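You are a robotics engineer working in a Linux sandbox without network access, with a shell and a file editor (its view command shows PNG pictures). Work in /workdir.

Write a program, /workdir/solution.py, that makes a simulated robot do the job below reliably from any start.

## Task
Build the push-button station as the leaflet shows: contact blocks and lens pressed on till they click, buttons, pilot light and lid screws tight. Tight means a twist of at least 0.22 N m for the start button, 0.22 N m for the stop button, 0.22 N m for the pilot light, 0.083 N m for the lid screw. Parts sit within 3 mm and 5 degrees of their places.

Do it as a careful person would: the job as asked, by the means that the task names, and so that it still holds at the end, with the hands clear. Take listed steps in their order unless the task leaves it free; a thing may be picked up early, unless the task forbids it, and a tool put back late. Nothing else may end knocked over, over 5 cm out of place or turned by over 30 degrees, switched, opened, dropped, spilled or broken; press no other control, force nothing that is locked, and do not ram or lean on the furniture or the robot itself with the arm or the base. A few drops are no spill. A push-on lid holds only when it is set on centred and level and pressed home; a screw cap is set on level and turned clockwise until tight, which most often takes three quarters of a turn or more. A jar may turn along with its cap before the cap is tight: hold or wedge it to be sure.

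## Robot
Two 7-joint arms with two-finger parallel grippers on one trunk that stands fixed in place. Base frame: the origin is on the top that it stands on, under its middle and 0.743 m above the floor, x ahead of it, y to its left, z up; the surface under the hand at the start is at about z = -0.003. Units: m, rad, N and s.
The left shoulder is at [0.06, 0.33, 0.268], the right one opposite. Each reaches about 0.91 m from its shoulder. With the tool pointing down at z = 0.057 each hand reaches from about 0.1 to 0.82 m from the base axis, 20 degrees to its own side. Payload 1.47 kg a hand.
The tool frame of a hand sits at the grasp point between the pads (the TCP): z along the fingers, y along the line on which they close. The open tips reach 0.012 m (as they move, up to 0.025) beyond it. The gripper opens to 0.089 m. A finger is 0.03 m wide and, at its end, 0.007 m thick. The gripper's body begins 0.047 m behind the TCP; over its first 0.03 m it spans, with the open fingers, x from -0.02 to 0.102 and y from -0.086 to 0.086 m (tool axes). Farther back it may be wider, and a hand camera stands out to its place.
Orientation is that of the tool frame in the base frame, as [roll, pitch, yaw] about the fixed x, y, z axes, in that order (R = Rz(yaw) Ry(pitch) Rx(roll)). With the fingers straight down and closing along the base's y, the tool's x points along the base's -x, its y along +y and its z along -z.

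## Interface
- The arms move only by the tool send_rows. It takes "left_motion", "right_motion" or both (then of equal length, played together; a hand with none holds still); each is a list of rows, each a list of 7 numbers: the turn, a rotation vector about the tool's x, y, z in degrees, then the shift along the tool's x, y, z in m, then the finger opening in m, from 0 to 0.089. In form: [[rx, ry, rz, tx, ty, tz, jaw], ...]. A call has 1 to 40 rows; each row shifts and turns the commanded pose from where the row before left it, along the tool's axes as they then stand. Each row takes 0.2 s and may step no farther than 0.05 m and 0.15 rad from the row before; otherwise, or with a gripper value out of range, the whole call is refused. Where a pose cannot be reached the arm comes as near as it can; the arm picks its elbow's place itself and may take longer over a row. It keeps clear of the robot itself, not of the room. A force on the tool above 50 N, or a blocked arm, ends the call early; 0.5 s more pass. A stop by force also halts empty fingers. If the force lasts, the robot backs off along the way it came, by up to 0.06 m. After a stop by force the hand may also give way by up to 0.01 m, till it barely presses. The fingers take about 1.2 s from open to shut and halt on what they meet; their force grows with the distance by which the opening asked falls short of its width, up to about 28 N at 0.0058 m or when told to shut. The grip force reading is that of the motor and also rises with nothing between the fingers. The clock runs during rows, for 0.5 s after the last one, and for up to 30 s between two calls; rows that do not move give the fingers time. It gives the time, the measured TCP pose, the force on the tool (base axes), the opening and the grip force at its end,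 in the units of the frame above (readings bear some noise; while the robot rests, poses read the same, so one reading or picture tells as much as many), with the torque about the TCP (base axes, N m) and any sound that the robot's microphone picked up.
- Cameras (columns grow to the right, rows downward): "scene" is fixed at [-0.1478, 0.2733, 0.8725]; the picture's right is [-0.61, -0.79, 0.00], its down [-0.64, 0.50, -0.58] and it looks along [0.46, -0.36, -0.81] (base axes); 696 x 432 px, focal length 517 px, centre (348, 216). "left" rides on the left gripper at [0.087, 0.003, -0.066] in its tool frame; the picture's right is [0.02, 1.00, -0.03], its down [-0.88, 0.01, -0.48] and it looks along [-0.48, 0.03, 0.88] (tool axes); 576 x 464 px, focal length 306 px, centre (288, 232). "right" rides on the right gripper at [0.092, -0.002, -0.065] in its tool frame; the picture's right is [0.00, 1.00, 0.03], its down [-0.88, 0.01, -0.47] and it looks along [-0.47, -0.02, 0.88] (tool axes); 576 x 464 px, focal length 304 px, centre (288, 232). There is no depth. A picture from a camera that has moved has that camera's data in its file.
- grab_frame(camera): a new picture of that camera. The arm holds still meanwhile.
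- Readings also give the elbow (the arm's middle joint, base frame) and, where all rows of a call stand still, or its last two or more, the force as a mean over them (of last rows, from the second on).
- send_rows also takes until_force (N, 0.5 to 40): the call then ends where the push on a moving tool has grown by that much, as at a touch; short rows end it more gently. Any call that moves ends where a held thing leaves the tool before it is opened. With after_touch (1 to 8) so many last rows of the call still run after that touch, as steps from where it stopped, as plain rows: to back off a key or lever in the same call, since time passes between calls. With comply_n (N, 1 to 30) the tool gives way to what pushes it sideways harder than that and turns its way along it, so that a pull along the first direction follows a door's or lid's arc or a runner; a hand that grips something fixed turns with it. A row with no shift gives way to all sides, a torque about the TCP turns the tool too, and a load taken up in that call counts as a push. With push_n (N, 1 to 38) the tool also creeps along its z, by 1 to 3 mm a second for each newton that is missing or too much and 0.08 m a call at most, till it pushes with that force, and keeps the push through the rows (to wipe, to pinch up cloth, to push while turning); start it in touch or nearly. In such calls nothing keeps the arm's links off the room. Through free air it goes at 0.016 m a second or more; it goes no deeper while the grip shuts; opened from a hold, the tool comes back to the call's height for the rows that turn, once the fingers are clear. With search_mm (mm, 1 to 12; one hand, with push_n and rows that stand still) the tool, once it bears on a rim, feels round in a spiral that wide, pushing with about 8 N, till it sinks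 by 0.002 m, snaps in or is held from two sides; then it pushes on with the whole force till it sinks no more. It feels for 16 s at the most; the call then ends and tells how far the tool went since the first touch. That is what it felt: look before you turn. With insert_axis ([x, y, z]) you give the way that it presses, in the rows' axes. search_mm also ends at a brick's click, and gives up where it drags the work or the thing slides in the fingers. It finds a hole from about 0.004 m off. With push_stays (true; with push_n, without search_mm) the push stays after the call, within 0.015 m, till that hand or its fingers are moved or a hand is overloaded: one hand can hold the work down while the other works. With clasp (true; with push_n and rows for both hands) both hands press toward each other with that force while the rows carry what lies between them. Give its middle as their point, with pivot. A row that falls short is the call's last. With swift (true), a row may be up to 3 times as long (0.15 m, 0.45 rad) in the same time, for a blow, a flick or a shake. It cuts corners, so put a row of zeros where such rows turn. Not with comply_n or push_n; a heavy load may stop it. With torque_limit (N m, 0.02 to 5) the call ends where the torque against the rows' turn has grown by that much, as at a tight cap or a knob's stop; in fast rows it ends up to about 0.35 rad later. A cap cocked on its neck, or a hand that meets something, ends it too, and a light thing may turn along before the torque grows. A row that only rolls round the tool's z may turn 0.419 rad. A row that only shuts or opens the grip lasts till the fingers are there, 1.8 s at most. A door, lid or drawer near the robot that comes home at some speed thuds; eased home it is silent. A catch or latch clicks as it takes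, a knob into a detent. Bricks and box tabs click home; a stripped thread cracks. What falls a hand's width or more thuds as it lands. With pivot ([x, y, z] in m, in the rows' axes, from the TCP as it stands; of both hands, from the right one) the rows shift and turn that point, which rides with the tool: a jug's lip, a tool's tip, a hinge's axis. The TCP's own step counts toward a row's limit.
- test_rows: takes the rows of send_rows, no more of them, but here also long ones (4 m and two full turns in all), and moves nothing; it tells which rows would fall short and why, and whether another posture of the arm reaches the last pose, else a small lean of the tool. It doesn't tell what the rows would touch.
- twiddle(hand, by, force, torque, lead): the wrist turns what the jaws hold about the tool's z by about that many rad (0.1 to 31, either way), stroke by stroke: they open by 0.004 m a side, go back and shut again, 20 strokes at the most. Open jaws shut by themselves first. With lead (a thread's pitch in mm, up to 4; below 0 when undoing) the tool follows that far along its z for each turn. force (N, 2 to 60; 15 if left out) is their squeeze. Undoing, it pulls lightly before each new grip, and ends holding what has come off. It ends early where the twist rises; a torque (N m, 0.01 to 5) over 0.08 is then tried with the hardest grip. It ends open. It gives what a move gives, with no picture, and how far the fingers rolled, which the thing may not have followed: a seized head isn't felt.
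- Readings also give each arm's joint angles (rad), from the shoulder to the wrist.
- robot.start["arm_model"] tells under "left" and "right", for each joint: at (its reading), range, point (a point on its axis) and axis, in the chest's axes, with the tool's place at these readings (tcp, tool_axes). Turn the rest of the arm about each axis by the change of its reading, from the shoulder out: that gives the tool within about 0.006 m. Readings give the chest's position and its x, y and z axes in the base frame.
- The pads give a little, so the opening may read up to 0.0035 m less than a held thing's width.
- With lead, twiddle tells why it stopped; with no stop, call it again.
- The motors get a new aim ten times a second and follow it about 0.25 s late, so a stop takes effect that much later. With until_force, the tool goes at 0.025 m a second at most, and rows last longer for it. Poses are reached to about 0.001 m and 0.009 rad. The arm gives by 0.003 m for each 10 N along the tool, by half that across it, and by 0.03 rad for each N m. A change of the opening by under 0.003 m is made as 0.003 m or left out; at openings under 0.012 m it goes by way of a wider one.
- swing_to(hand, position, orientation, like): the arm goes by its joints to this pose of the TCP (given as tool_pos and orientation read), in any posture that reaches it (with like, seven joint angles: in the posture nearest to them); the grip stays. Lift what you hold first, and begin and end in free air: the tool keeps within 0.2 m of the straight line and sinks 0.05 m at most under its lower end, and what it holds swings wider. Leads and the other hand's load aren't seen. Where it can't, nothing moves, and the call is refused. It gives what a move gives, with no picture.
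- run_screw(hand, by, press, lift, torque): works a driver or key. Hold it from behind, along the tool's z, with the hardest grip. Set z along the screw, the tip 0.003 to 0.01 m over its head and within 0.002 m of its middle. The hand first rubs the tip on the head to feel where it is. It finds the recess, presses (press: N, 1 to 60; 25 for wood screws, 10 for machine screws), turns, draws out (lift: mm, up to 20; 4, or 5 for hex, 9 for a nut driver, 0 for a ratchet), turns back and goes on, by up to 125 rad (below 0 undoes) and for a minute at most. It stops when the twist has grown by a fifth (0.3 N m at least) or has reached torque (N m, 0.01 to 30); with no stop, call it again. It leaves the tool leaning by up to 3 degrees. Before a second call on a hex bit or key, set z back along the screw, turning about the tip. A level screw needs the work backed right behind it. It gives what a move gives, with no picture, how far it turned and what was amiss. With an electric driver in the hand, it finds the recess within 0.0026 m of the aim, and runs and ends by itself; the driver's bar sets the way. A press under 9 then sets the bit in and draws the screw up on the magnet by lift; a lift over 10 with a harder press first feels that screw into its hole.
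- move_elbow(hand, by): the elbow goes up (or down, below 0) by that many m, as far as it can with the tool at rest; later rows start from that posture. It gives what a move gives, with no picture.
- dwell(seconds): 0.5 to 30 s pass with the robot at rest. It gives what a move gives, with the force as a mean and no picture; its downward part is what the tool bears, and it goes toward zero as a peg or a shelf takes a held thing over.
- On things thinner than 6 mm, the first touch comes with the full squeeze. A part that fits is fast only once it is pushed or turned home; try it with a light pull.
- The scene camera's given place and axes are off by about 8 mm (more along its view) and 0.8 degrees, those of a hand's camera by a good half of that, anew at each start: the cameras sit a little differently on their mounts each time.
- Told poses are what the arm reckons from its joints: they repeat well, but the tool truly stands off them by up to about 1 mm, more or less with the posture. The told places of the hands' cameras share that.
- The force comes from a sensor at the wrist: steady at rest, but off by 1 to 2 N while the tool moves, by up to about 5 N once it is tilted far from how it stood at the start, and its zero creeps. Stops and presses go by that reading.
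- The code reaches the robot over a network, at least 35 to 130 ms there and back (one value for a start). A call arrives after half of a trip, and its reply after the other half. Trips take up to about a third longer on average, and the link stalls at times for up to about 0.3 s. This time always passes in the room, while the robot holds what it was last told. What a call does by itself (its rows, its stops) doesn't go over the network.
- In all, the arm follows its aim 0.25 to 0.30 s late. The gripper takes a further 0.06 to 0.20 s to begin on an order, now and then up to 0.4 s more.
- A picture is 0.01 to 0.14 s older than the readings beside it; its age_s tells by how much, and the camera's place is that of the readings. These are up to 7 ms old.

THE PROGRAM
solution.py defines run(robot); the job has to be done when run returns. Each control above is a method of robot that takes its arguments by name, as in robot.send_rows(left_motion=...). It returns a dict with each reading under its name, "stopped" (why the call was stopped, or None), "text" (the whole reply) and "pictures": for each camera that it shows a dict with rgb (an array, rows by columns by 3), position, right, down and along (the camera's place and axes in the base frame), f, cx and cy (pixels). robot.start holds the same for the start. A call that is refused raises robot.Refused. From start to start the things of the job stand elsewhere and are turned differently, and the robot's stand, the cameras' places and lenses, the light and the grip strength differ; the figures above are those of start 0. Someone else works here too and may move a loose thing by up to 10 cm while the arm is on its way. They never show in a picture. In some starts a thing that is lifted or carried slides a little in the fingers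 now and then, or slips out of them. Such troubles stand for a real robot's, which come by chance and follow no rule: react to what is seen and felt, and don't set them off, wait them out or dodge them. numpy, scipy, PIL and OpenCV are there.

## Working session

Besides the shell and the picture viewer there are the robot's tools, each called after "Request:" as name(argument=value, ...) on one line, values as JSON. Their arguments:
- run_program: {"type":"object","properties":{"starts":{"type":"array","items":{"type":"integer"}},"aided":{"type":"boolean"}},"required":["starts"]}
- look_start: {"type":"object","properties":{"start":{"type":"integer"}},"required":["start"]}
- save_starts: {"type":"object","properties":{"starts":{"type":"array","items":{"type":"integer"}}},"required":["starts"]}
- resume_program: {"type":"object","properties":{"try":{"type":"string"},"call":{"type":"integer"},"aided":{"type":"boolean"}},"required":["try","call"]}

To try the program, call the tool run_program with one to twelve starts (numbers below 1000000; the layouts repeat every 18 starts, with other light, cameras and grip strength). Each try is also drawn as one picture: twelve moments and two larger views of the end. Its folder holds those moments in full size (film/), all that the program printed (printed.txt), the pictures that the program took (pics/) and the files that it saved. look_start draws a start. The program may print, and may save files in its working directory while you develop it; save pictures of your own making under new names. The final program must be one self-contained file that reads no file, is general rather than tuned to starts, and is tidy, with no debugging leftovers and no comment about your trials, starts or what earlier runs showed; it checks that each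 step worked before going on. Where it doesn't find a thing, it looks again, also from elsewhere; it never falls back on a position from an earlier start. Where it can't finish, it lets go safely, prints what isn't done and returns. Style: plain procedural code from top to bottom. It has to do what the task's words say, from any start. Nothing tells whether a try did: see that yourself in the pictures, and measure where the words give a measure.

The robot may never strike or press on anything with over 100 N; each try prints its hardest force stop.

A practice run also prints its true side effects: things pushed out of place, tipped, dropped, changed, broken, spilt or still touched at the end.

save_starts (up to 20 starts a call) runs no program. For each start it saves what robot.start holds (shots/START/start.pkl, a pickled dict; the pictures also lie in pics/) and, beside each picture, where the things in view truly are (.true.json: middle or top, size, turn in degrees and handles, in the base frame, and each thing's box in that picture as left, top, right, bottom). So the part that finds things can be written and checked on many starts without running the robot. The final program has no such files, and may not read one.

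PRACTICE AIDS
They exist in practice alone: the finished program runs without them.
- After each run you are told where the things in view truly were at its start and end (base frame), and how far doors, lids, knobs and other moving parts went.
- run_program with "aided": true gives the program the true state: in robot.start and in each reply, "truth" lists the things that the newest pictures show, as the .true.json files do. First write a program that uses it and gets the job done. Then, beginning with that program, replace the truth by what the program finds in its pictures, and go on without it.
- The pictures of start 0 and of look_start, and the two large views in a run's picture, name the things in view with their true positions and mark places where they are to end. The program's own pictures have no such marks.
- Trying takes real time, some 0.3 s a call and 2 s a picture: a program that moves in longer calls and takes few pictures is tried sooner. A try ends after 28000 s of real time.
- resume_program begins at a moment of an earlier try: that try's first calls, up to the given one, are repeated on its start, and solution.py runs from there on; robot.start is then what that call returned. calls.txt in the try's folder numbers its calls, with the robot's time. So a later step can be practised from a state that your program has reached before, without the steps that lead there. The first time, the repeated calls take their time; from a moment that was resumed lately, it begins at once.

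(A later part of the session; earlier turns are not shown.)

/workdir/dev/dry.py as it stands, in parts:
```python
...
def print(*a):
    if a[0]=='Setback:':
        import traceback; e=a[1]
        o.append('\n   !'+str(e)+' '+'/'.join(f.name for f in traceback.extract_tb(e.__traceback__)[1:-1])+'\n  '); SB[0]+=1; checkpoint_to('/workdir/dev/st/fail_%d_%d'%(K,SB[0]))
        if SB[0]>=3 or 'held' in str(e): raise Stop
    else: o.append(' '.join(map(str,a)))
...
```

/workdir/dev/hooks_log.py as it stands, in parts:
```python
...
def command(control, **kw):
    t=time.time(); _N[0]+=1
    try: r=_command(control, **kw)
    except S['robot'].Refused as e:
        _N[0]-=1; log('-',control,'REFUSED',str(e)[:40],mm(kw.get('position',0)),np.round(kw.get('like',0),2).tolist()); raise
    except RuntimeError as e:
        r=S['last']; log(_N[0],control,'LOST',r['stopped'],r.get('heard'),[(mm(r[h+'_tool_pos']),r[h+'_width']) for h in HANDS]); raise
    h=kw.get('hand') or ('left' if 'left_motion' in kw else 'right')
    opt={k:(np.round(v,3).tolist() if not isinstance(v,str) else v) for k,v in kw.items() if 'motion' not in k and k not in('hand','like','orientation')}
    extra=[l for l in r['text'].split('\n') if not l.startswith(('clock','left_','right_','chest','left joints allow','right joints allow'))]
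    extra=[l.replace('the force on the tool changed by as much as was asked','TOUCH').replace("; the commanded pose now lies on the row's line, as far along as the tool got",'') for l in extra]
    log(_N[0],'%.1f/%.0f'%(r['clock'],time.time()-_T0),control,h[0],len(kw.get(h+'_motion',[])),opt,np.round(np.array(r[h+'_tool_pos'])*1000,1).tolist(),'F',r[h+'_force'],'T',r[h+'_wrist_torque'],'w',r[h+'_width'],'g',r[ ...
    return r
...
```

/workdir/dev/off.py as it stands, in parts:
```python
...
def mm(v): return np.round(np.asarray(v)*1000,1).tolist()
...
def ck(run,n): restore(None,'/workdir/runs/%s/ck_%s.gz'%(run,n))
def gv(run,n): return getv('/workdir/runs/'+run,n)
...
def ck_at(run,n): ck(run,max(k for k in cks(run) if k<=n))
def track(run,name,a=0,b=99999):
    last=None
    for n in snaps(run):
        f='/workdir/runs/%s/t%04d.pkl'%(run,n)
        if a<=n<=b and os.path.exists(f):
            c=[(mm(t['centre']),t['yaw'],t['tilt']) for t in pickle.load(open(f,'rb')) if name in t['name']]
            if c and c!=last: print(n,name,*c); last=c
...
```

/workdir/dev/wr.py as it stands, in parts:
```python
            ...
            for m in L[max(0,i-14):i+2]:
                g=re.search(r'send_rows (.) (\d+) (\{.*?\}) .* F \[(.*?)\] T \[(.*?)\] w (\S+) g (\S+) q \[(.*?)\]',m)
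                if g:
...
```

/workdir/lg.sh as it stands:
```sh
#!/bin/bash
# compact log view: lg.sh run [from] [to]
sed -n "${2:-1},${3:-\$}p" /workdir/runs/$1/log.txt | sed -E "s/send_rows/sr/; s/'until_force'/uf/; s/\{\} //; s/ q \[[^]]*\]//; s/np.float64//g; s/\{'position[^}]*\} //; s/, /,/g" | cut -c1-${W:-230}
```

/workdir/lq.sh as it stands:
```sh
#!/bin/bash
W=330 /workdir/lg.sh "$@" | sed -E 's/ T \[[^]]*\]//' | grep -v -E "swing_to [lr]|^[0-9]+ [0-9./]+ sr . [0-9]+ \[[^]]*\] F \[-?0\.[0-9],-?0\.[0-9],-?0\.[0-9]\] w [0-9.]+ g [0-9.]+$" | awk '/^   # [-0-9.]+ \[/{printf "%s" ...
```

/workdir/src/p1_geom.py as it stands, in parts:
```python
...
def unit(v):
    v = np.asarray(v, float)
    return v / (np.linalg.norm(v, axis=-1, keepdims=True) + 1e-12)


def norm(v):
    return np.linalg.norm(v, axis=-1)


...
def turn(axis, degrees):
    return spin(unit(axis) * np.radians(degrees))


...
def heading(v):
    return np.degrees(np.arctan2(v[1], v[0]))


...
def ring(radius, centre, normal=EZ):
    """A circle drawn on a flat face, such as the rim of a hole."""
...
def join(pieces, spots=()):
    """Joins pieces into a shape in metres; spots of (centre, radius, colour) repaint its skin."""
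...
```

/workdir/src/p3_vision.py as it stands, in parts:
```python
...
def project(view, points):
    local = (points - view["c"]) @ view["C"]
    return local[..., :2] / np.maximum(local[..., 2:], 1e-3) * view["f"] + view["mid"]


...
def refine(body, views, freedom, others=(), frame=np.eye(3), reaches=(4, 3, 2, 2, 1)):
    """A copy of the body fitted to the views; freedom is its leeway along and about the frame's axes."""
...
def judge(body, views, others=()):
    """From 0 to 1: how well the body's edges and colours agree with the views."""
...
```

View /workdir/v/a.png

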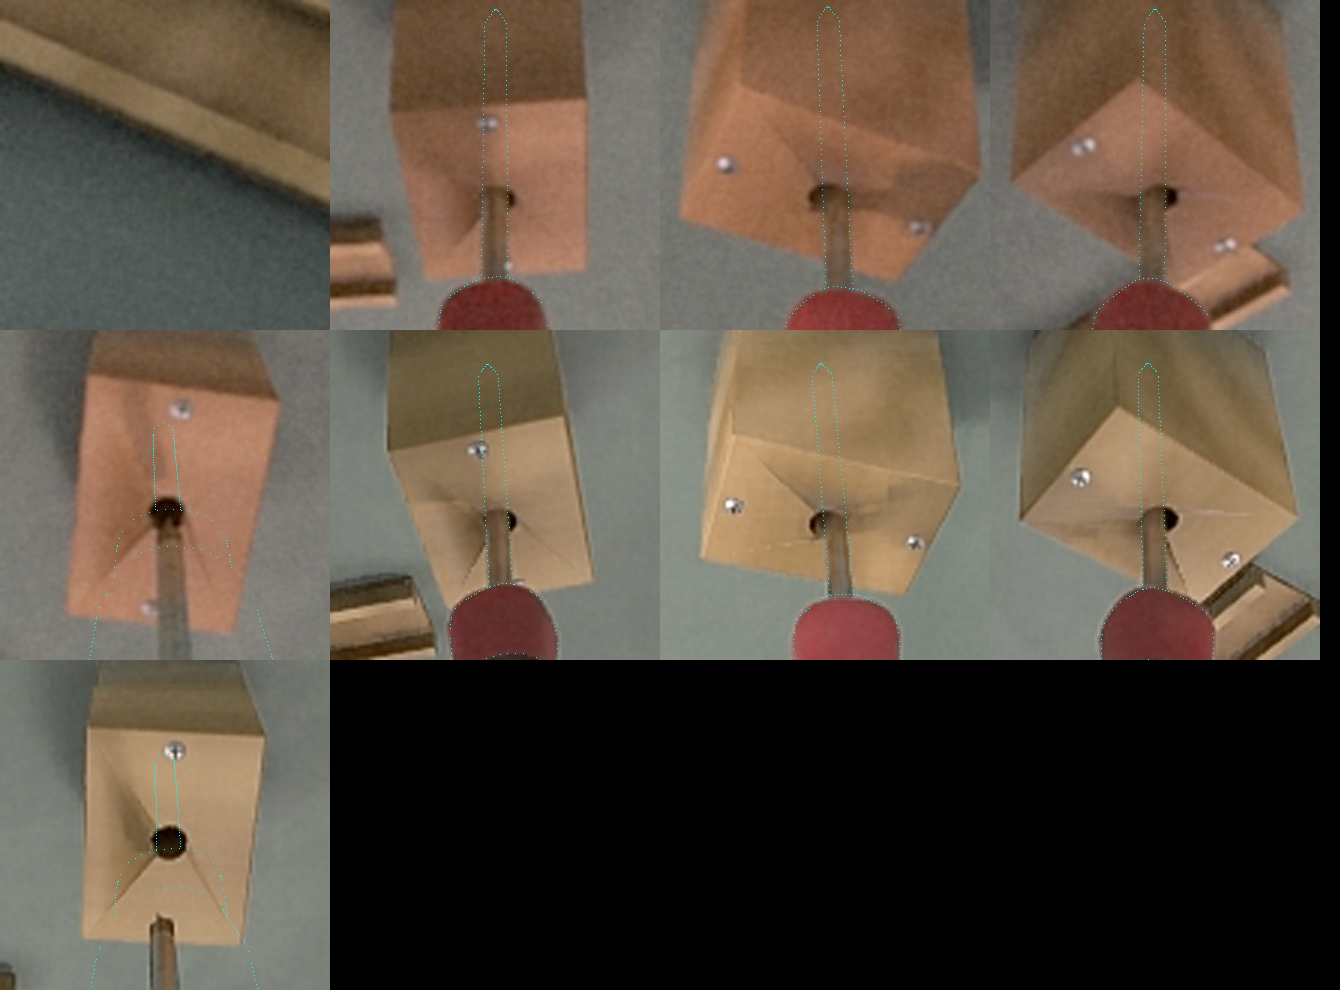

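```bash
cd /workdir && export OMP_NUM_THREADS=1 && sed -n 1,75p src/p3_vision.py && cat > dev/x.py <<'E'
exec(open('dev/off.py').read())
def hole(v,st):
    c=project(v,st['t']+0.063*EZ); x,y=np.int32(c); g=v['rgb'].mean(2)[y-14:y+15,x-14:x+15]
    m=np.uint8(g<0.35*np.median(g)+0.65*g.min()+3); n,l,s,ce=cv2.connectedComponentsWithStats(m); k=1+s[1:,4].argmax()
    px=np.array([s[k,0]+(s[k,2]-1)/2,s[k,1]+(s[k,3]-1)/2])+[x-14,y-14]
    ray=v['C']@np.r_[(px-v['mid'])/v['f'],1]
    return v['c'],ray,s[k]
for run,c,ns in (('041_start14',667,(665,670,675)),('041_start13',559,(557,562))):
    ck(run,c); st={**S['driver'],**S['stand']}
    for n in ns:
        v=gv(run,n); c0,ray,s=hole(v,st)
        print(n,s,[mm(c0+ray*(S['table']+h-c0[2])/ray[2]-st['t']) for h in (0.068,0.07,0.072,0.075)],mm(s[2]/v['f']*(S['table']+0.07-c0[2])/ray[2]))
# top height by corners
ck('041_start14',667); st={**S['driver'],**S['stand']}
vs=[gv('041_start14',n) for n in (591,593,595,665)]
best=[]
for H in (66,68,70,72,74,76):
  for a,b in ((25,18),(25,20),(27,20),(28,20),(30,20),(26,19)):
    sh=join([box(-a,a,-b,b,0,H,'any'),ring(4.3,vec(0,0,H))])
    fs=[refine({'kind':'stand','shape':sh,'scale':1,'R':turn(EZ,y),'t':vec(*st['t'][:2],S['table'])},vs,ON_TABLE,[],reaches=(12,8,6,4,3,2)) for y in range(0,180,30)]
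    f=max(fs,key=lambda f:judge(f,vs)); best.append((round(judge(f,vs),2),H,a,b,mm(f['t']-st['t']),round(heading(f['R'][:,0]))))
print(sorted(best)[::-1][:6])
E
python dev/x.py
```

```text
# ---------------------------------------------------------------- pictures

def pad_tip(jaw):
    """How far the pads reach beyond the tool point; the fingers swing on links."""
    return -0.0361 + np.sqrt(0.0602 ** 2 - (min(jaw, OPEN) / 2 - 0.007) ** 2)


def finger_solids(jaw):
    w, t = jaw / MM / 2, pad_tip(jaw) / MM
    return join([box(-16.5, 16.5, k * (w - 0.6), k * (w + 8), t - 45, t + 1.5) for k in (1, -1)]
                + [box(-9, 9, k * w, k * (w + 15), t - 45, t - 13) for k in (1, -1)]
                + [box(-19, 19, k * (w - 3), k * (w + 32), t - 90, t - 36) for k in (1, -1)])


def finger_body(view):
    """The sharp edges of the fingers that stand in a hand's picture."""
    w, t = view["jaw"] / MM / 2, pad_tip(view["jaw"]) / MM
    solids, edges = [], []
    for k in (1, -1):
        out, pad = k * EY, k * (w + 0.12)
        edges += [edge_line((-11, pad, t), (11, pad, t), -out, EZ, gap=0.6),
                  edge_line((-14.6, pad, t - 35), (-14.6, pad, t - 3), -out, -EX, gap=1),
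                  edge_line((14.6, pad, t - 35), (14.6, pad, t - 3), -out, EX, gap=2),
                  edge_line((15.7, k * (w + 7.05), t - 13), (15.7, k * (w + 7.05), t - 1.5), out, EX, gap=0.5),
                  edge_line((15.7, k * (w + 2.17), t - 35), (15.7, k * (w + 2.17), t - 2), -out, EX, gap=2),
                  edge_line((15.7, k * (w + 3.2), t - 0.9), (15.7, k * (w + 6.2), t - 0.9), EZ, EX, gap=0.3)]
        solids += box(-14, 14, k * (w + 0.5), k * (w + 6.5), t - 45, t - 0.8)[0]
    shape = join([(solids, np.vstack(edges), np.zeros((0, 7)))])
    return {"kind": "fingers", "shape": shape, "R": view["R"], "t": view["p"], "scale": 1.0}


def make_view(picture, hand, pose, jaw):
    """A hand's picture with its camera and the fingers that stand in it."""
    axes = spin(rotvec(np.array([picture["right"], picture["down"], picture["along"]]).T))
    view = {"rgb": np.ascontiguousarray(picture["rgb"], np.uint8), "hand": hand, "jaw": jaw, "p": pose[0], "R": pose[1],
            "f": picture["f"], "mid": np.array([picture["cx"], picture["cy"]]) - 0.5,
            "told": (np.array(picture["position"], float), axes), "fingers": finger_solids(jaw)}
    view["soft"] = cv2.GaussianBlur(view["rgb"].astype(np.float32), (0, 0), 0.6)
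    set_mount(view, S["mount"][hand])
    return view


def set_mount(view, error):
    place, axes = view["told"]
    view["c"], view["C"] = place + axes @ error[:3], axes @ spin(error[3:])


def project(view, points):
    local = (points - view["c"]) @ view["C"]
    return local[..., :2] / np.maximum(local[..., 2:], 1e-3) * view["f"] + view["mid"]


def sample(image, pixels, mode=cv2.INTER_LINEAR):
    """The image at these pixels; any number of them in any arrangement."""
    flat = pixels.reshape(-1, 2).astype(np.float32)
    grid = np.resize(flat, (len(flat) // 1024 + 1, 1024, 2))
    values = cv2.remap(image, grid, None, mode, borderMode=cv2.BORDER_REPLICATE)
    return values.reshape((-1,) + image.shape[2:])[:len(flat)].reshape(pixels.shape[:-1] + image.shape[2:])


def in_picture(view, points, border=5):
    pixels = project(view, points)
    return ((pixels > border) & (pixels < np.array(view["rgb"].shape[1::-1]) - 1 - border)).all(-1)


def unblocked(view, points, others=()):
    """Which points lie in the picture and behind neither the fingers nor the other bodies."""
    seen = in_picture(view, points)
    seen &= ~hidden(view["fingers"], (points - view["p"]) @ view["R"], (view["c"] - view["p"]) @ view["R"])
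    for other in others:
        seen &= ~hidden(other["shape"], to_body(other, points), to_body(other, view["c"]), 0.3 * MM)
    return seen


665 [  9  12  12  11 101] [[-3.3, -0.2, 61.1], [-2.4, -0.0, 63.1], [-1.5, 0.2, 65.1], [-0.2, 0.4, 68.1]] 9.7
670 [ 10  13  12  11 102] [[-3.7, -1.4, 61.1], [-2.9, -1.1, 63.1], [-2.0, -0.9, 65.1], [-0.7, -0.5, 68.1]] 9.7
675 [  9  12  12  11 101] [[-3.4, -0.8, 61.1], [-2.5, -0.6, 63.1], [-1.6, -0.4, 65.1], [-0.3, -0.1, 68.1]] 9.7
557 [ 9 13 11 11 92] [[-3.8, -0.8, 60.3], [-3.1, -0.5, 62.3], [-2.4, -0.3, 64.3], [-1.3, 0.1, 67.3]] 8.5
562 [  9  13  12  11 101] [[-3.7, -0.8, 60.3], [-3.0, -0.6, 62.3], [-2.2, -0.3, 64.3], [-1.1, -0.0, 67.3]] 9.3
[(np.float64(0.0), 76, 30, 20, [0.3, -1.4, -6.7], 4), (np.float64(0.0), 76, 28, 20, [2.0, -1.1, -7.0], 4), (np.float64(0.0), 76, 27, 20, [2.7, -0.9, -7.1], 3), (np.float64(0.0), 76, 26, 19, [1.8, -1.0, -6.8], 0), (np.float64(0.0), 76, 25, 20, [0.9, -0.4, -6.9], 1), (np.float64(0.0), 76, 25, 18, [0.8, -0.9, -6.7], -2)]
```

```bash
cd /workdir && export OMP_NUM_THREADS=1 && sed -n 76,215p src/p3_vision.py && cat > dev/x.py <<'E'
exec(open('dev/off.py').read())
ck('041_start14',667); st={**S['driver'],**S['stand']}
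vs={n:gv('041_start14',n) for n in (591,593,595,665)}
def px(n,u,v_,col,row):
    v=vs[n]; c=project(v,st['t']+0.06*EZ); x0,y0=int(np.clip(c[0]-55,0,576-110)),int(np.clip(c[1]-55,0,464-110))
    return (np.array([u-330*col,v_-330*row])+0.5)/3-0.5+[x0,y0]
def tri(obs):
    A=0;b=0
    for n,p in obs:
        v=vs[n]; r=unit(v['C']@np.r_[(p-v['mid'])/v['f'],1]); M=np.eye(3)-np.outer(r,r); A=A+M; b=b+M@v['c']
    x=np.linalg.solve(A,b); return mm(x-vec(*st['t'][:2],S['table'])),[round(norm(project(vs[n],x)-p),1) for n,p in obs]
for a in ((734,506),(914,542)):
  for b in ((1080,478),(1232,560)):
    print(tri([(591,px(591,479,449,1,1)),(665,px(665,174,750,0,2)),(593,px(593,*a,2,1)),(595,px(595,*b,3,1))]), tri([(593,px(593,*a,2,1)),(595,px(595,*b,3,1))]))
print(tri([(591,px(591,498,522,1,1)),(665,px(665,169,842,0,2)),(593,px(593,826,524,2,1)),(595,px(595,1161,520,3,1))]))
E
python dev/x.py
```

```text
def tones(view):
    """Per pixel: red over green, blue over green and brightness, as logarithms."""
    light = np.log(cv2.GaussianBlur(view["soft"], (0, 0), 0.6) + 6)
    return np.dstack([light[..., 0] - light[..., 1], light[..., 2] - light[..., 1], light.mean(2)])


def bit(colour):
    return 1 << COLOURS.index(colour)


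def paint(view):
    """Per pixel, one bit for each colour that it could be; the bare table serves as the standard."""
    if "paint" in view:
        return view["paint"]
    tone = tones(view) - np.r_[S["tint"][view["hand"]], 0].astype(np.float32)
    off_table = norm(tone[..., :2])
    tone[..., 2] -= np.median(tone[..., 2][off_table < max(0.06, np.percentile(off_table, 3))])
    a, b, light = tone[..., 0] - 0.15, tone[..., 1] - 0.04, tone[..., 2]
    strength, hue = np.hypot(a, b), np.degrees(np.arctan2(b, a))
    table = (off_table < 0.075) & (light > -0.9) & (light < 0.4)
    grey = view["soft"].mean(2)
    speck = np.abs(np.log((grey + 6) / (cv2.medianBlur(np.uint8(grey), 21) + 6.5))) > 0.11
    rules = {"table": table, "any": strength >= 0, "white": (strength < 0.19) & (light > -0.55) & ~table,
             "black": (strength < 0.2) & (light < -0.2) & ~table | (light < -1.1),
             "metal": np.where(table, speck, strength < 0.2), "bright": (strength < 0.19) & (light > 0.15) & ~table}
    for colour, (low, high, least) in HUES.items():
        rules[colour] = (hue > low) & (hue < high) & (strength > least)
    view["paint"] = sum(mask.astype(np.uint16) * bit(colour) for colour, mask in rules.items()) * beside_fingers(view)
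    return view["paint"]


def beside_fingers(view):
    height, width = view["rgb"].shape[:2]
    pixels = np.dstack(np.meshgrid(np.arange(3, width, 6), np.arange(3, height, 6))).reshape(-1, 2)
    far = np.c_[(pixels - view["mid"]) / view["f"], np.ones(len(pixels))] @ view["C"].T * 0.3 + view["c"]
    covered = hidden(view["fingers"], (far - view["p"]) @ view["R"], (view["c"] - view["p"]) @ view["R"])
    return cv2.resize(np.uint8(~covered).reshape(-1, len(range(3, width, 6))), (width, height))


# ---------------------------------------------------------------- fitting shapes to pictures

def edge_samples(body, view, others=(), outline=False, most=1500):
    """The body's edge samples that the camera sees: points, pixels and normals in the picture."""
    shape, eye = body["shape"], to_body(body, view["c"])
    ray = unit(eye - shape["P"])
    a, b = np.sum(ray * shape["A"], 1), np.sum(ray * shape["B"], 1)
    index = np.flatnonzero(np.where(shape["smooth"] | outline, a * b < 0, np.maximum(a, b) > 0.05))
    index = index[::len(index) // most + 1]
    index = index[~hidden(shape, shape["P"][index], eye)]
    points = to_world(body, shape["P"][index])
    seen = in_picture(view, points) if body["kind"] == "fingers" else unblocked(view, points, others)
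    index, points = index[seen], points[seen]
    pixels = project(view, points)
    along = unit(project(view, points + 1e-4 * shape["T"][index] @ body["R"].T) - pixels)
    return points, pixels, along[:, ::-1] * [1, -1]


def skin_samples(body, view, others=(), most=300):
    """The body's coloured skin samples that the camera sees: points, colour bits and weights."""
    shape, eye = body["shape"], to_body(body, view["c"])
    facing = np.sum(unit(eye - shape["skin"]) * shape["normal"], 1)
    index = np.flatnonzero((facing > 0.3) & (shape["colour"] != COLOURS.index("any")))
    index = index[::len(index) // most + 1]
    index = index[~hidden(shape, shape["skin"][index], eye)]
    index = index[unblocked(view, to_world(body, shape["skin"][index]), others)]
    colour = shape["colour"][index]
    weight = facing[index] / np.sqrt(np.bincount(colour, facing[index])[colour])
    return to_world(body, shape["skin"][index]), 1 << colour, weight / (weight.sum() + 1e-9)


def colour_scores(view, skin, shifts):
    """The share of the skin samples that meet their colour after each of the shifts."""
    points, bits, weight = skin
    return (sample(paint(view), project(view, points + shifts[:, None]), cv2.INTER_NEAREST) & bits > 0) @ weight


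def edge_scores(view, points, normal, shifts, blur):
    """How well the edge samples meet the picture's edges, in place and direction, after each shift."""
    if blur not in view:
        soft = cv2.GaussianBlur(view["soft"], (0, 0), blur)
        gx, gy = (cv2.Sobel(soft, cv2.CV_32F, k, 1 - k) * (blur + 0.5) / 8 for k in (1, 0))
        field = np.dstack([np.sum(gx * gx - gy * gy, 2), np.sum(2 * gx * gy, 2)])
        strength = np.sqrt(norm(field))[..., None] + 1e-6
        view[blur] = field / (strength * (strength + 12))
    field = sample(view[blur], project(view, points + shifts[:, None]))
    double = np.c_[normal[:, 0] ** 2 - normal[:, 1] ** 2, 2 * normal[:, 0] * normal[:, 1]]
    return np.maximum(np.sum(field * double, 2), -0.1).sum(1) / (len(points) + 3)


def edge_terms(body, view, reach, others=(), outline=False):
    """Per sample: its point, the offset (px) of the nearest edge, a weight, and d(offset)/d(point)."""
    points, pixels, normal = edge_samples(body, view, others, outline)
    steps = np.arange(-2 * reach - 2, 2 * reach + 3) * 0.5
    line = pixels[:, None] + steps[:, None] * normal[:, None]
    profile = sum(sample(view["soft"], line + k * normal[:, None, ::-1] * [1, -1]) for k in (-1, 0, 1)) / 3
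    slope, steps = norm(profile[:, 2:] - profile[:, :-2]), steps[2:-2]
    peak = (slope[:, 1:-1] >= slope[:, 2:]) & (slope[:, 1:-1] > slope[:, :-2])
    merit = np.sqrt(slope[:, 1:-1]) * peak / (1 + (1.5 * steps / reach) ** 2)
    best, rows = merit.argmax(1), np.arange(len(points))
    a, b, c = (slope[rows, best + k] for k in range(3))
    offset = steps[best] + 0.25 * np.clip((a - c) / np.minimum(a - 2 * b + c, -1e-6), -1, 1)
    weight = np.clip((b - 2) / 10, 0, 1) * peak.any(1) / (1 + (offset / (0.2 * reach + 0.1)) ** 2)
    local = (points - view["c"]) @ view["C"]
    rate = np.c_[normal, -np.sum(normal * local[:, :2], 1) / local[:, 2]] * (view["f"] / local[:, 2:]) @ view["C"].T
    return points, offset, weight, rate


def refine(body, views, freedom, others=(), frame=np.eye(3), reaches=(4, 3, 2, 2, 1)):
    """A copy of the body fitted to the views; freedom is its leeway along and about the frame's axes."""
    body, stiffness, total = dict(body), np.diag(2 / np.square(freedom)), np.zeros(6)
    for reach in reaches:
        hessian, gradient, centre = stiffness.copy(), -stiffness @ total, middle(body)
        for view in views:
            points, offset, weight, rate = edge_terms(body, view, reach, others)
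            jacobian = np.c_[rate @ frame, np.cross(points - centre, rate) @ frame]
            hessian += jacobian.T @ (jacobian * weight[:, None])
            gradient += jacobian.T @ (weight * offset)
        step = np.linalg.solve(hessian, gradient)
        total += step
        change = spin(frame @ step[3:])
        body["t"], body["R"] = centre + frame @ step[:3] + change @ (body["t"] - centre), change @ body["R"]
    return body


def judge(body, views, others=()):
    """From 0 to 1: how well the body's edges and colours agree with the views."""
    marks = [0.0]
    for view in views:
        weight = edge_terms(body, view, 3, others)[2]
        colour = colour_scores(view, skin_samples(body, view, others), np.zeros((1, 3)))[0]
        marks.append(weight.sum() / (len(weight) + 3) * colour)
    return sum(marks) / max(len(views), 1)


def surround(body, views, colour):
    """The share of a thin band round the body's outline that shows this colour."""
    shares = []
    for view in views:
        mask = np.zeros(view["rgb"].shape[:2], np.uint8)
        pixels = np.clip(project(view, to_world(body, body["shape"]["cloud"])), -999, 1999)
([5.5, 1.1, 59.9], [np.float64(6.7), np.float64(16.6), np.float64(37.8), np.float64(19.7)]) ([-3.2, 1.8, 66.1], [np.float64(28.5), np.float64(28.5)])
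([-5.3, -2.5, 64.1], [np.float64(20.8), np.float64(31.0), np.float64(24.0), np.float64(28.6)]) ([-25.2, -2.8, 76.9], [np.float64(0.0), np.float64(0.0)])
([25.3, 2.4, 76.9], [np.float64(0.2), np.float64(0.6), np.float64(0.6), np.float64(0.2)]) ([25.3, 2.1, 77.0], [np.float64(0.3), np.float64(0.3)])
([16.0, -0.9, 83.1], [np.float64(16.0), np.float64(15.5), np.float64(11.9), np.float64(42.2)]) ([4.8, -1.5, 91.8], [np.float64(25.5), np.float64(26.5)])
([-0.0, -0.0, 76.5], [np.float64(0.7), np.float64(0.3), np.float64(0.6), np.float64(0.5)])
```

```bash
cd /workdir && n=$(grep -n "== install screw" runs/041_start11/log.txt | head -1| cut -d: -f1); ./lq.sh 041_start11 $n 762 | cut -c1-170 | grep -v snap; grep -m1 scale runs/041_start11/log.txt | cut -c1-80
```

```text
== install screw cpu 87
   # plancpu 2.7
   # take screw 7.9 right [631.6,-110.7,0.5] grip [-24.5,-0.0,22.4] w 9.8 lean 24 24 to [558.0,-112.9,-1.1]
461 815.9/1345 sr r 1 [626.6,-102.9,91.7] F [0.1,0.2,0.7] w 0.0152 g 0.0 stops so far: 1,the hardest at 50 N
   # refit screw [0.4,0.4,0.0] -2.9 0.57
463 817.1/1347 sr r 1 [627.8,-102.7,71.0] F [-0.1,0.3,0.5] w 0.0152 g 0.1 stops so far: 1,the hardest at 50 N
464 819.4/1348 sr r 5 {uf: 7.0} [627.7,-102.5,28.6] F [0.0,0.5,1.1] w 0.0152 g 0.1 stops so far: 1,the hardest at 50 N
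465 821.4/1349 sr r 7 {uf: 4.0} [628.4,-102.6,25.0] F [-0.1,0.3,1.0] w 0.0152 g 0.1 stops so far: 1,the hardest at 50 N stopped in row 7 (right hand): TOUCH
466 822.2/1349 sr r 1 [627.5,-103.1,25.7] F [0.0,0.3,0.7] w 0.0152 g 0.0 stops so far: 1,the hardest at 50 N
467 823.4/1351 sr r 1 [627.9,-102.8,25.4] F [0.1,0.2,0.7] w 0.0092 g 28.4 stops so far: 1,the hardest at 50 N
468 824.7/1352 sr r 3 [627.2,-102.6,75.5] F [-0.1,0.3,0.5] w 0.0092 g 28.1 stops so far: 1,the hardest at 50 N
469 825.6/1353 sr r 1 [626.5,-102.6,85.3] F [0.1,0.1,0.9] w 0.0092 g 28.4 stops so far: 1,the hardest at 50 N
472 833.0/1363 sr r 1 [558.3,-130.3,67.0] F [1.2,0.1,-0.4] w 0.0092 g 28.1 stops so far: 1,the hardest at 50 N
   # inhand screw [-0.1,-0.1,-0.2] [-0.0,-0.0,0.0] 0.52
474 835.3/1366 sr r 4 {uf: 7.0} [557.4,-130.9,29.2] F [1.0,0.4,-0.2] w 0.0092 g 29.1 stops so far: 1,the hardest at 50 N
475 837.5/1368 sr r 8 {uf: 4.0} [558.4,-130.5,25.2] F [1.1,0.2,0.2] w 0.0092 g 28.3 stops so far: 1,the hardest at 50 N stopped in row 8 (right hand): TOUCH
476 838.7/1369 sr r 1 [558.3,-130.5,25.2] F [1.0,0.4,0.0] w 0.0185 g 0.1 stops so far: 1,the hardest at 50 N
477 840.0/1370 sr r 3 [557.6,-129.9,86.0] F [1.2,-0.1,-0.1] w 0.0185 g 0.0 stops so far: 1,the hardest at 50 N
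   # refit screw [0.8,-0.8,-0.0] -2.8 0.51
   # plancpu 1.1
   # take screw 2.11 right [558.7,-122.5,0.1] grip [-18.1,0.0,35.8] w 9.8 lean 64 16 to 315
481 849.7/1377 sr r 1 [558.2,-144.9,87.8] F [-1.4,0.7,1.5] w 0.0215 g 0.1 stops so far: 1,the hardest at 50 N
   # refit screw [-0.7,1.0,0.0] 2.4 0.54
483 850.8/1378 sr r 1 [557.8,-144.7,66.6] F [-0.9,0.5,1.3] w 0.0215 g 0.0 stops so far: 1,the hardest at 50 N
484 853.1/1379 sr r 5 {uf: 7.0} [557.8,-144.0,25.7] F [-1.3,0.4,1.1] w 0.0215 g 0.0 stops so far: 1,the hardest at 50 N
485 855.5/1380 sr r 7 {uf: 4.0} [558.4,-144.1,20.6] F [-1.3,0.8,2.2] w 0.0215 g 0.0 stops so far: 1,the hardest at 50 N stopped in row 7 (right hand): TOUCH
486 856.3/1381 sr r 1 [557.6,-144.8,21.6] F [-1.3,0.7,1.3] w 0.0215 g 0.0 stops so far: 1,the hardest at 50 N
487 857.8/1382 sr r 1 [557.5,-144.7,21.5] F [-1.2,0.6,1.5] w 0.0092 g 27.6 stops so far: 1,the hardest at 50 N
488 859.0/1383 sr r 3 [557.5,-144.8,71.2] F [-1.2,0.5,1.4] w 0.0092 g 27.9 stops so far: 1,the hardest at 50 N
489 859.9/1385 sr r 1 [557.1,-144.9,86.3] F [-1.4,0.8,1.4] w 0.0092 g 27.7 stops so far: 1,the hardest at 50 N
   # inhand screw [-0.0,-0.0,-0.0] [-0.0,-0.1,0.0] 0.44
   # refit box [0.6,0.4,0.0] 0.1 0.31
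493 865.9/1392 sr r 1 [234.6,-1.5,106.5] F [1.0,0.3,-0.1] w 0.0092 g 27.9 stops so far: 1,the hardest at 50 N
494 867.0/1393 sr r 2 {uf: 7.0} [234.2,-1.1,95.9] F [0.9,0.4,0.1] w 0.0092 g 27.8 stops so far: 1,the hardest at 50 N
495 869.4/1396 sr r 9 {uf: 4.0} [234.9,-1.0,87.2] F [0.8,0.3,0.1] w 0.0092 g 27.8 stops so far: 1,the hardest at 50 N
   # over screw [-0.5,0.7,8.2] 
   # over screw [-0.5,0.7,8.2] 
496 871.0/1397 sr r 1 [234.9,-1.0,87.3] F [0.9,0.3,0.0] w 0.0152 g 0.1 stops so far: 1,the hardest at 50 N
497 872.5/1398 sr r 4 [234.6,-1.6,147.4] F [1.0,0.4,-0.2] w 0.0152 g 0.2 stops so far: 1,the hardest at 50 N
   # over screw [-0.4,1.1,-0.0] seen
   # sits screw True 1 0.12
   # TRUE [('button box b',[175.0,-100.0,25.0],-100.0,0)]
CHECKPOINT 498
== install screw cpu 92
   # plancpu 2.7
   # take screw 7.56 right [702.0,-322.2,0.1] grip [-20.8,-0.0,30.2] w 9.8 lean 8 72 to 255
500 881.3/1406 sr r 1 [685.1,-321.3,89.3] F [0.1,0.2,0.2] w 0.022 g 0.1 stops so far: 1,the hardest at 50 N
   # refit screw [0.1,-0.5,-0.0] -0.4 0.55
502 882.5/1407 sr r 1 [685.5,-321.7,69.4] F [0.2,0.1,0.1] w 0.022 g 0.0 stops so far: 1,the hardest at 50 N
503 884.8/1409 sr r 5 {uf: 7.0} [685.3,-321.7,27.5] F [0.1,0.2,0.1] w 0.022 g 0.1 stops so far: 1,the hardest at 50 N
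504 887.0/1410 sr r 7 {uf: 4.0} [685.3,-321.9,23.1] F [-0.1,0.1,0.8] w 0.022 g 0.1 stops so far: 1,the hardest at 50 N stopped in row 7 (right hand): TOUCH
505 887.8/1411 sr r 1 [685.4,-321.1,24.0] F [0.2,0.4,0.2] w 0.022 g 0.0 stops so far: 1,the hardest at 50 N
506 889.3/1412 sr r 1 [685.4,-321.3,23.9] F [0.1,0.1,0.1] w 0.0092 g 27.8 stops so far: 1,the hardest at 50 N
507 890.5/1414 sr r 3 [685.0,-321.6,73.6] F [0.1,0.1,0.1] w 0.0092 g 28.2 stops so far: 1,the hardest at 50 N
508 891.6/1415 sr r 1 [683.9,-321.6,85.9] F [0.1,0.3,0.1] w 0.0092 g 27.7 stops so far: 1,the hardest at 50 N
   # inhand screw [-1.4,0.1,0.5] [-0.0,-0.0,0.0] 0.38
   # refit box [0.9,0.3,-0.1] -0.0 0.55
512 896.3/1422 sr r 1 [206.2,-207.1,101.5] F [0.9,0.9,0.9] w 0.0092 g 28.1 stops so far: 1,the hardest at 50 N
513 897.3/1423 sr r 2 {uf: 7.0} [205.8,-207.1,90.9] F [1.0,0.9,1.0] w 0.0092 g 27.5 stops so far: 1,the hardest at 50 N
514 899.4/1426 sr r 9 {uf: 4.0} [206.3,-207.3,87.1] F [1.4,1.0,1.8] w 0.0092 g 28.0 stops so far: 1,the hardest at 50 N stopped in row 7 (right hand): TOUCH
   # over screw [-0.2,0.4,12.5] 
   # over screw [-0.2,0.4,12.5] 
   # over screw [-0.2,0.4,12.5] 
515 900.2/1427 sr r 1 [205.8,-207.6,91.3] F [1.1,0.8,0.8] w 0.0092 g 28.3 stops so far: 1,the hardest at 50 N
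516 901.1/1428 sr r 1 [203.9,-207.9,118.3] F [1.3,0.7,0.5] w 0.0092 g 28.4 stops so far: 1,the hardest at 50 N
   # inhand screw [0.2,0.1,0.2] [0.0,-0.0,0.0] 0.35
   # refit box [-0.2,-0.1,0.1] -0.1 0.64
518 902.2/1430 sr r 1 [205.0,-207.9,101.6] F [1.0,1.0,1.0] w 0.0092 g 27.8 stops so far: 1,the hardest at 50 N
519 903.3/1431 sr r 2 {uf: 7.0} [205.7,-207.1,91.2] F [1.0,1.0,1.0] w 0.0092 g 27.7 stops so far: 1,the hardest at 50 N
520 905.1/1434 sr r 9 {uf: 4.0} [206.1,-206.8,87.4] F [1.0,1.1,1.7] w 0.0092 g 27.9 stops so far: 1,the hardest at 50 N stopped in row 6 (right hand): TOUCH
   # over screw [-0.9,0.4,12.7] 
   # over screw [-0.9,0.4,12.7] 
   # over screw [-0.9,0.4,12.7] 
521 906.0/1436 sr r 1 [205.8,-207.0,92.0] F [1.3,1.2,0.8] w 0.0092 g 27.6 stops so far: 1,the hardest at 50 N
522 906.8/1436 sr r 1 {uf: 7.0} [204.4,-208.0,91.0] F [1.0,1.0,0.9] w 0.0092 g 27.9 stops so far: 1,the hardest at 50 N
523 909.2/1439 sr r 9 {uf: 4.0} [204.7,-207.6,82.3] F [1.1,1.0,0.9] w 0.0092 g 27.4 stops so far: 1,the hardest at 50 N
   # over screw [0.1,-0.9,8.0] 
   # over screw [0.1,-0.9,8.0] 
524 910.5/1440 sr r 1 [204.6,-207.6,82.3] F [1.0,1.0,1.0] w 0.0152 g 0.0 stops so far: 1,the hardest at 50 N
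525 911.7/1441 sr r 3 [204.1,-208.1,142.4] F [0.8,0.9,1.2] w 0.0152 g 0.1 stops so far: 1,the hardest at 50 N
   # over screw [-1.3,-0.6,0.0] seen
   # sits screw True 1 0.27
   # TRUE [('button box b',[175.0,-100.0,25.0],-100.0,0)]
CHECKPOINT 526
== tighten_screws  cpu 95
535 930.0/1454 sr r 1 [741.5,-361.2,262.7] F [0.1,0.2,0.2] w 0.0595 g 0.2 stops so far: 1,the hardest at 50 N
536 935.3/1457 sr r 22 {uf: 5} [758.4,-365.1,177.7] F [0.5,0.3,0.1] w 0.0595 g 0.1 stops so far: 1,the hardest at 50 N
537 936.7/1458 sr r 1 [758.5,-365.0,177.5] F [0.5,0.3,0.2] w 0.0312 g 27.1 stops so far: 1,the hardest at 50 N
538 939.0/1460 sr r 8 [740.9,-361.6,262.2] F [0.3,0.4,-1.0] w 0.0312 g 28.0 stops so far: 1,the hardest at 50 N
539 940.6/1461 sr r 3 [692.3,-360.1,316.8] F [0.1,0.2,-0.5] w 0.0312 g 28.3 stops so far: 1,the hardest at 50 N
541 944.1/1465 sr r 2 [219.8,-12.2,260.5] F [0.3,0.2,-0.4] w 0.0312 g 27.8 stops so far: 1,the hardest at 50 N
   # inhand driver [-0.4,-0.3,0.5] [0.3,0.2,0.2] 0.66
   # refit box [-0.2,-0.3,0.1] -0.1 0.6
543 945.8/1467 sr r 2 {uf: 5} [219.7,-11.8,244.4] F [0.3,0.3,-0.8] w 0.0312 g 28.2 stops so far: 1,the hardest at 50 N
544 947.0/1468 sr r 3 [219.8,-11.8,244.6] F [0.1,0.4,-0.8] w 0.0312 g 28.2 stops so far: 1,the hardest at 50 N
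545 986.7/1553 run_screw r 0 {'by': 40,'press': 18,'lift': 4,'torque': 0.06} [220.5,-10.5,233.5] F [0.2,-0.3,1.2] w 0.0312 g 28.3 stops so far: 1,the hardest at 50 N turn
   # over driver [-2.5,0.7,-1.8] 
546 988.5/1558 sr r 6 {'push_n': 32} [223.8,-4.3,232.8] F [-0.3,0.4,29.9] w 0.0312 g 28.1 stops so far: 1,the hardest at 50 N
547 990.0/1562 sr r 4 [224.6,-4.6,232.9] F [1.2,0.2,29.7] w 0.0312 g 27.7 stops so far: 1,the hardest at 50 N
548 991.4/1566 sr r 4 [225.2,-4.9,232.9] F [2.0,-0.1,29.4] w 0.0312 g 28.0 stops so far: 1,the hardest at 50 N
549 992.9/1571 sr r 4 [224.4,-4.9,232.9] F [2.1,-0.3,29.4] w 0.0312 g 27.5 stops so far: 1,the hardest at 50 N
550 994.3/1575 sr r 4 [224.5,-4.9,232.8] F [2.3,-0.7,29.6] w 0.0312 g 28.4 stops so far: 1,the hardest at 50 N
551 995.7/1579 sr r 4 [224.3,-5.0,232.8] F [2.9,-0.5,29.4] w 0.0312 g 27.8 stops so far: 1,the hardest at 50 N
552 997.1/1583 sr r 4 [224.6,-6.3,232.5] F [2.6,-0.5,29.1] w 0.0312 g 28.0 stops so far: 1,the hardest at 50 N
553 998.6/1587 sr r 4 [224.4,-5.3,232.4] F [2.7,-1.2,29.7] w 0.0315 g 27.6 stops so far: 1,the hardest at 50 N
554 1000.0/1591 sr r 4 [224.8,-6.3,232.4] F [3.4,-1.4,29.3] w 0.0315 g 27.8 stops so far: 1,the hardest at 50 N
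   # wring 0.13
555 1001.9/1597 sr r 6 {'push_n': 1.5} [220.4,-10.3,232.9] F [1.1,0.9,0.8] w 0.0315 g 27.9 stops so far: 1,the hardest at 50 N
556 1002.9/1599 sr r 2 [220.7,-11.2,252.8] F [0.3,0.5,-1.0] w 0.0315 g 27.8 stops so far: 1,the hardest at 50 N
557 1004.1/1601 sr r 2 [229.6,-12.4,315.2] F [0.4,0.4,-0.7] w 0.0315 g 28.4 stops so far: 1,the hardest at 50 N
559 1006.8/1604 sr r 3 [186.9,-198.8,260.1] F [0.3,0.2,-0.9] w 0.0315 g 28.0 stops so far: 1,the hardest at 50 N
   # inhand driver [-0.9,0.1,1.3] [-0.1,-0.1,-0.1] 0.28
   # refit box [-4.9,-4.5,-0.0] 0.4 0.5
561 1008.5/1606 sr r 2 {uf: 5} [182.1,-202.2,245.4] F [0.4,0.3,-0.8] w 0.0315 g 27.7 stops so far: 1,the hardest at 50 N
562 1009.8/1607 sr r 3 [182.1,-202.2,245.5] F [0.4,0.3,-0.8] w 0.0315 g 27.8 stops so far: 1,the hardest at 50 N
563 1072.5/1722 run_screw r 0 {'by': 40,'press': 18,'lift': 4,'torque': 0.06} [180.7,-213.2,231.7] F [0.1,0.3,0.6] w 0.0312 g 28.2 stops so far: 1,the hardest at 50 N tur
   # over driver [-1.3,2.4,-4.4] 
564 1074.3/1728 sr r 6 {'push_n': 32} [183.3,-209.9,231.1] F [-0.3,-0.3,31.1] w 0.0312 g 28.0 stops so far: 1,the hardest at 50 N
565 1075.7/1732 sr r 4 [184.5,-210.1,231.1] F [1.3,-0.6,30.6] w 0.0312 g 27.7 stops so far: 1,the hardest at 50 N
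566 1077.2/1735 sr r 4 [184.0,-210.0,231.3] F [2.0,-1.4,30.1] w 0.0312 g 28.1 stops so far: 1,the hardest at 50 N
567 1078.6/1739 sr r 4 [185.1,-210.1,231.0] F [3.1,-2.1,30.3] w 0.0315 g 27.5 stops so far: 1,the hardest at 50 N
568 1080.2/1743 sr r 4 [184.1,-209.7,230.7] F [3.4,-2.5,29.7] w 0.0315 g 28.3 stops so far: 1,the hardest at 50 N
569 1081.6/1747 sr r 4 [183.8,-210.1,230.5] F [2.7,-3.7,29.8] w 0.032 g 28.1 stops so far: 1,the hardest at 50 N
   # wring 0.01
570 1083.4/1752 sr r 6 {'push_n': 1.5} [180.6,-213.3,230.7] F [0.6,0.5,0.7] w 0.032 g 27.7 stops so far: 1,the hardest at 50 N
571 1084.2/1753 sr r 1 [180.5,-213.5,251.0] F [0.1,0.3,-0.7] w 0.032 g 27.8 stops so far: 1,the hardest at 50 N
scale 1.0541011450312594 table -0.0037309347523535423 wall 50.99999999994899 0.5
```

```bash
cd /workdir && export OMP_NUM_THREADS=1 && sed -i "s/'left joints allow','right joints allow'/'left joints allow','right joints allow','stops so far'/" dev/hooks_log.py && sed -i 's/s\/, \/,\/g"/s\/ stops so far[^N]*N\/\/; s\/, \/,\/g"/' lg.sh && for s in 8 11 13 14; do echo == $s; grep -E -B0 "over screw.*seen|sits screw|over driver" runs/041_start$s/log.txt | tr -s ' \n' ' '; echo; done; cat > dev/x.py <<'E'
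exec(open('dev/off.py').read())
for s in (8,11,13,14):
    r='041_start%d'%s; ck_at(r,9999); print(s,S['scale'],S['table']); track(r,'lid screw',440)
E
python dev/x.py | cut -c1-150 | head -70
```

```text
== 8
 # over screw [0.2, -1.0, -0.0] seen # sits screw True 1 0.38 -- # sits screw False 1 0.0 -- # sits screw False 3 0.0 -- # over screw [-0.6, -1.6, 4.2] seen # sits screw True 3 0.31 -- # over driver [10.7, 6.0, 1.7] 
== 11
 # over screw [-0.4, 1.1, -0.0] seen # sits screw True 1 0.12 -- # over screw [-1.3, -0.6, 0.0] seen # sits screw True 1 0.27 -- # over driver [-2.5, 0.7, -1.8] -- # over driver [-1.3, 2.4, -4.4] -- # over driver [2.0, 4.8, -20.6] 
== 13
 # over screw [0.5, 0.5, 4.0] seen # sits screw True 1 0.27 -- # over screw [0.8, -0.9, -0.0] seen # sits screw True 1 0.46 -- # over driver [5.9, 0.3, 2.0] -- # over driver [2.1, -5.9, 1.6] -- # over driver [3.5, 0.0, 0.6] -- # over driver [2.0, -2.2, -8.2] -- # over driver [2.0, 0.9, -9.5] -- # over driver [2.5, 3.9, -60.7] 
== 14
 # over screw [0.9, 0.6, -0.0] seen # sits screw True 1 0.43 -- # over screw [0.2, 0.1, 3.9] seen # sits screw True 1 0.44 -- # over driver [3.6, -0.0, 5.3] -- # over driver [23.9, -5.0, 2.7] -- # over driver [12.2, -20.8, -2.7] -- # over driver [-3.3, -2.8, -5.4] 
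8 1.0814112803921834 -0.003395105821151795
514 lid screw ([143.0, -577.0, 0.0], -82.0, 80)
525 lid screw ([279.0, 222.0, 99.0], -41.0, 1)
531 lid screw ([279.0, 223.0, 57.0], -43.0, 0)
630 lid screw ([279.0, 223.0, 57.0], -43.0, 0) ([407.0, -317.0, 0.0], 173.0, 80)
11 1.0541011450312594 -0.0037309347523535423
13 1.0300022344747302 -0.008582205093862401
14 1.0197390397633048 -0.004859395571057615
```

```bash
cd /workdir && grep -n "^==\|^!!\|# brace" runs/041_start0/log.txt | sed -n '8,40p' | cut -c1-120; n=$(grep -n "^277 " runs/041_start0/log.txt | cut -d: -f1); m=$(grep -n "^299 " runs/041_start0/log.txt | cut -d: -f1); sed -n "$n,$((m+1))p" runs/041_start0/log.txt | sed -E "s/ T \[[^]]*\]//; s/, /,/g; s/send_rows/sr/; s/ [0-9.]+\/[0-9]+ / /" | cut -c1-250
```

```text
207:== install white plate cpu 69
241:== install start button cpu 69
285:== install pilot button cpu 71
349:== install stop button cpu 81
414:== tighten_button start button cpu 89
418:!! Setback: the right arm did not get through
420:== tighten_button start button cpu 90
428:   # brace right [95.5, 0.0, 52.6] 4.78 3 cpu 1.1
436:!! Setback: the fingers did not get to the start button
438:== tighten_button pilot button cpu 91
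454:   # brace left [-95.5, 0.0, 52.6] 1.75 18 cpu 1.2
508:== tighten_button stop button cpu 93
519:   # brace left [-95.5, 0.0, 52.6] 1.72 16 cpu 1.2
575:== tighten_button start button cpu 94
586:!! Setback: the right arm did not get through
588:== tighten_button start button cpu 95
599:   # brace left [-100.0, 0.0, 61.9] 2.61 15 cpu 1.0
607:!! Setback: the fingers did not get to the start button
608:!! Stopped: a step failed again and again
610:== park  cpu 96
617:!! Not done: green block, green block, red block, red block, white block, blue block, black grommet, white grommet, 
277 sr r 1 {} [273.6,-21.0,97.6] F [-0.2,0.6,0.4] w 0.0369 g 27.6 q [0.66,-0.09,0.3,2.56,0.04,0.68,2.59]
278 sr r 1 {} [274.1,-21.2,97.6] F [0.3,0.3,-0.5] w 0.0444 g 0.0 q [0.66,-0.09,0.3,2.55,0.04,0.68,2.59]
279 sr r 13 {} [274.7,-21.2,97.5] F [0.0,0.3,-0.4] w 0.0444 g 0.1 q [0.87,-0.08,0.1,2.55,0.01,0.68,-2.59]
280 sr r 1 {} [274.7,-21.1,97.6] F [0.0,0.0,0.0] w 0.0364 g 28.0 q [0.87,-0.09,0.1,2.55,0.01,0.68,-2.58]
281 sr r 1 {} [275.0,-20.5,97.5] F [-1.0,-1.5,6.1] w 0.0364 g 27.9 q [0.87,-0.08,0.1,2.55,0.01,0.68,-2.58]
282 sr r 26 {'torque_limit': 0.08} [274.8,-19.7,96.2] F [0.7,0.0,3.6] w 0.0364 g 27.9 q [0.56,-0.09,0.4,2.55,0.05,0.67,2.62]
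283 sr r 1 {} [273.6,-21.0,96.3] F [-0.1,-0.1,0.7] w 0.0364 g 28.0 q [0.56,-0.09,0.4,2.56,0.05,0.68,2.62]
284 sr r 1 {} [273.7,-21.0,96.2] F [0.1,0.8,0.0] w 0.044 g 0.1 q [0.56,-0.09,0.4,2.55,0.05,0.68,2.62]
285 sr r 4 {} [273.9,-21.0,156.1] F [0.0,0.6,-0.3] w 0.044 g 0.1 q [0.57,-0.23,0.39,2.48,0.11,0.88,2.57]
286 snap right 688
   # over stop button [0.7,-0.0,3.7] seen
   # sits stop button True 1 0.43
   # TRUE [('button box b',[271.0,-20.0,24.0],-92.0,0),('stop button',[274.0,-21.0,70.0],120.0,0)]
CHECKPOINT 286
== tighten_button start button cpu 89
- swing_to REFUSED it found no way there; nothing moved [265.5,-117.4,109.7] [0.72,-0.6,-0.11,3.07,1.01,0.49,1.36]
287 swing_to r 0 {'position': [0.27,-0.064,0.138]} [269.7,-63.8,137.2] F [-0.1,0.3,-0.8] w 0.044 g 0.1 q [0.66,-0.42,0.13,2.78,0.55,0.68,1.98]
- swing_to REFUSED it found no way there; nothing moved [265.5,-117.4,109.7] [0.72,-0.6,-0.11,3.07,1.01,0.49,1.36]
!! Setback: the right arm did not get through
CHECKPOINT 287
== tighten_button start button cpu 90
288 sr r 5 {} [270.5,-63.9,187.4] F [0.3,0.7,-0.4] w 0.044 g 0.1 q [0.62,-0.53,0.13,2.7,0.48,0.86,2.05]
289 sr r 3 {} [265.4,-116.4,109.8] F [0.4,0.8,-0.3] w 0.044 g 0.0 q [0.52,-0.59,0.1,3.05,1.14,0.59,1.28]
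290 sr r 1 {} [265.6,-116.3,109.8] F [0.0,0.9,-0.3] w 0.0752 g 0.1 q [0.52,-0.59,0.1,3.05,1.14,0.58,1.28]
291 snap right 696
   # refit box [-0.8,1.2,-0.2] 0.2 0.58
292 sr r 7 {'until_force': 8} [265.0,-116.0,49.8] F [0.3,0.5,0.1] w 0.0752 g 0.1 q [0.61,-0.24,0.06,2.97,1.62,0.46,0.78]
293 sr r 1 {} [265.0,-116.0,49.8] F [0.2,0.1,0.7] w 0.0568 g 27.6 q [0.61,-0.24,0.07,2.97,1.62,0.46,0.78]
   # brace right [95.5,0.0,52.6] 4.78 3 cpu 1.1
294 swing_to l 0 {'position': [0.469,0.422,0.245]} [468.1,423.3,245.1] F [-0.1,0.1,-0.1] w 0.0532 g 0.1 q [-0.23,-0.18,0.01,2.18,0.0,1.14,0.45]
295 swing_to l 0 {'position': [0.275,0.03,0.147]} [275.4,29.7,147.4] F [0.4,0.3,0.1] w 0.0532 g 0.0 q [0.9,-0.22,0.04,2.52,0.01,0.84,0.9]
296 sr l 1 {} [275.4,29.7,147.3] F [0.5,0.5,0.4] w 0.0392 g 0.1 q [0.9,-0.22,0.04,2.52,0.01,0.84,0.9]
297 snap left 723
   # refit box [0.6,0.3,0.2] -0.1 0.64
298 sr l 1 {} [275.1,29.7,117.8] F [0.0,0.4,0.2] w 0.0392 g 0.0 q [0.9,-0.16,0.05,2.56,0.01,0.74,0.9]
299 sr l 3 {'until_force': 7.0} [276.0,29.6,104.2] F [0.2,0.4,0.1] w 0.0392 g 0.0 q [0.89,-0.12,0.06,2.57,0.01,0.7,0.9] stopped in row 3 (left hand): TOUCH
!! Setback: the fingers did not get to the start button
```

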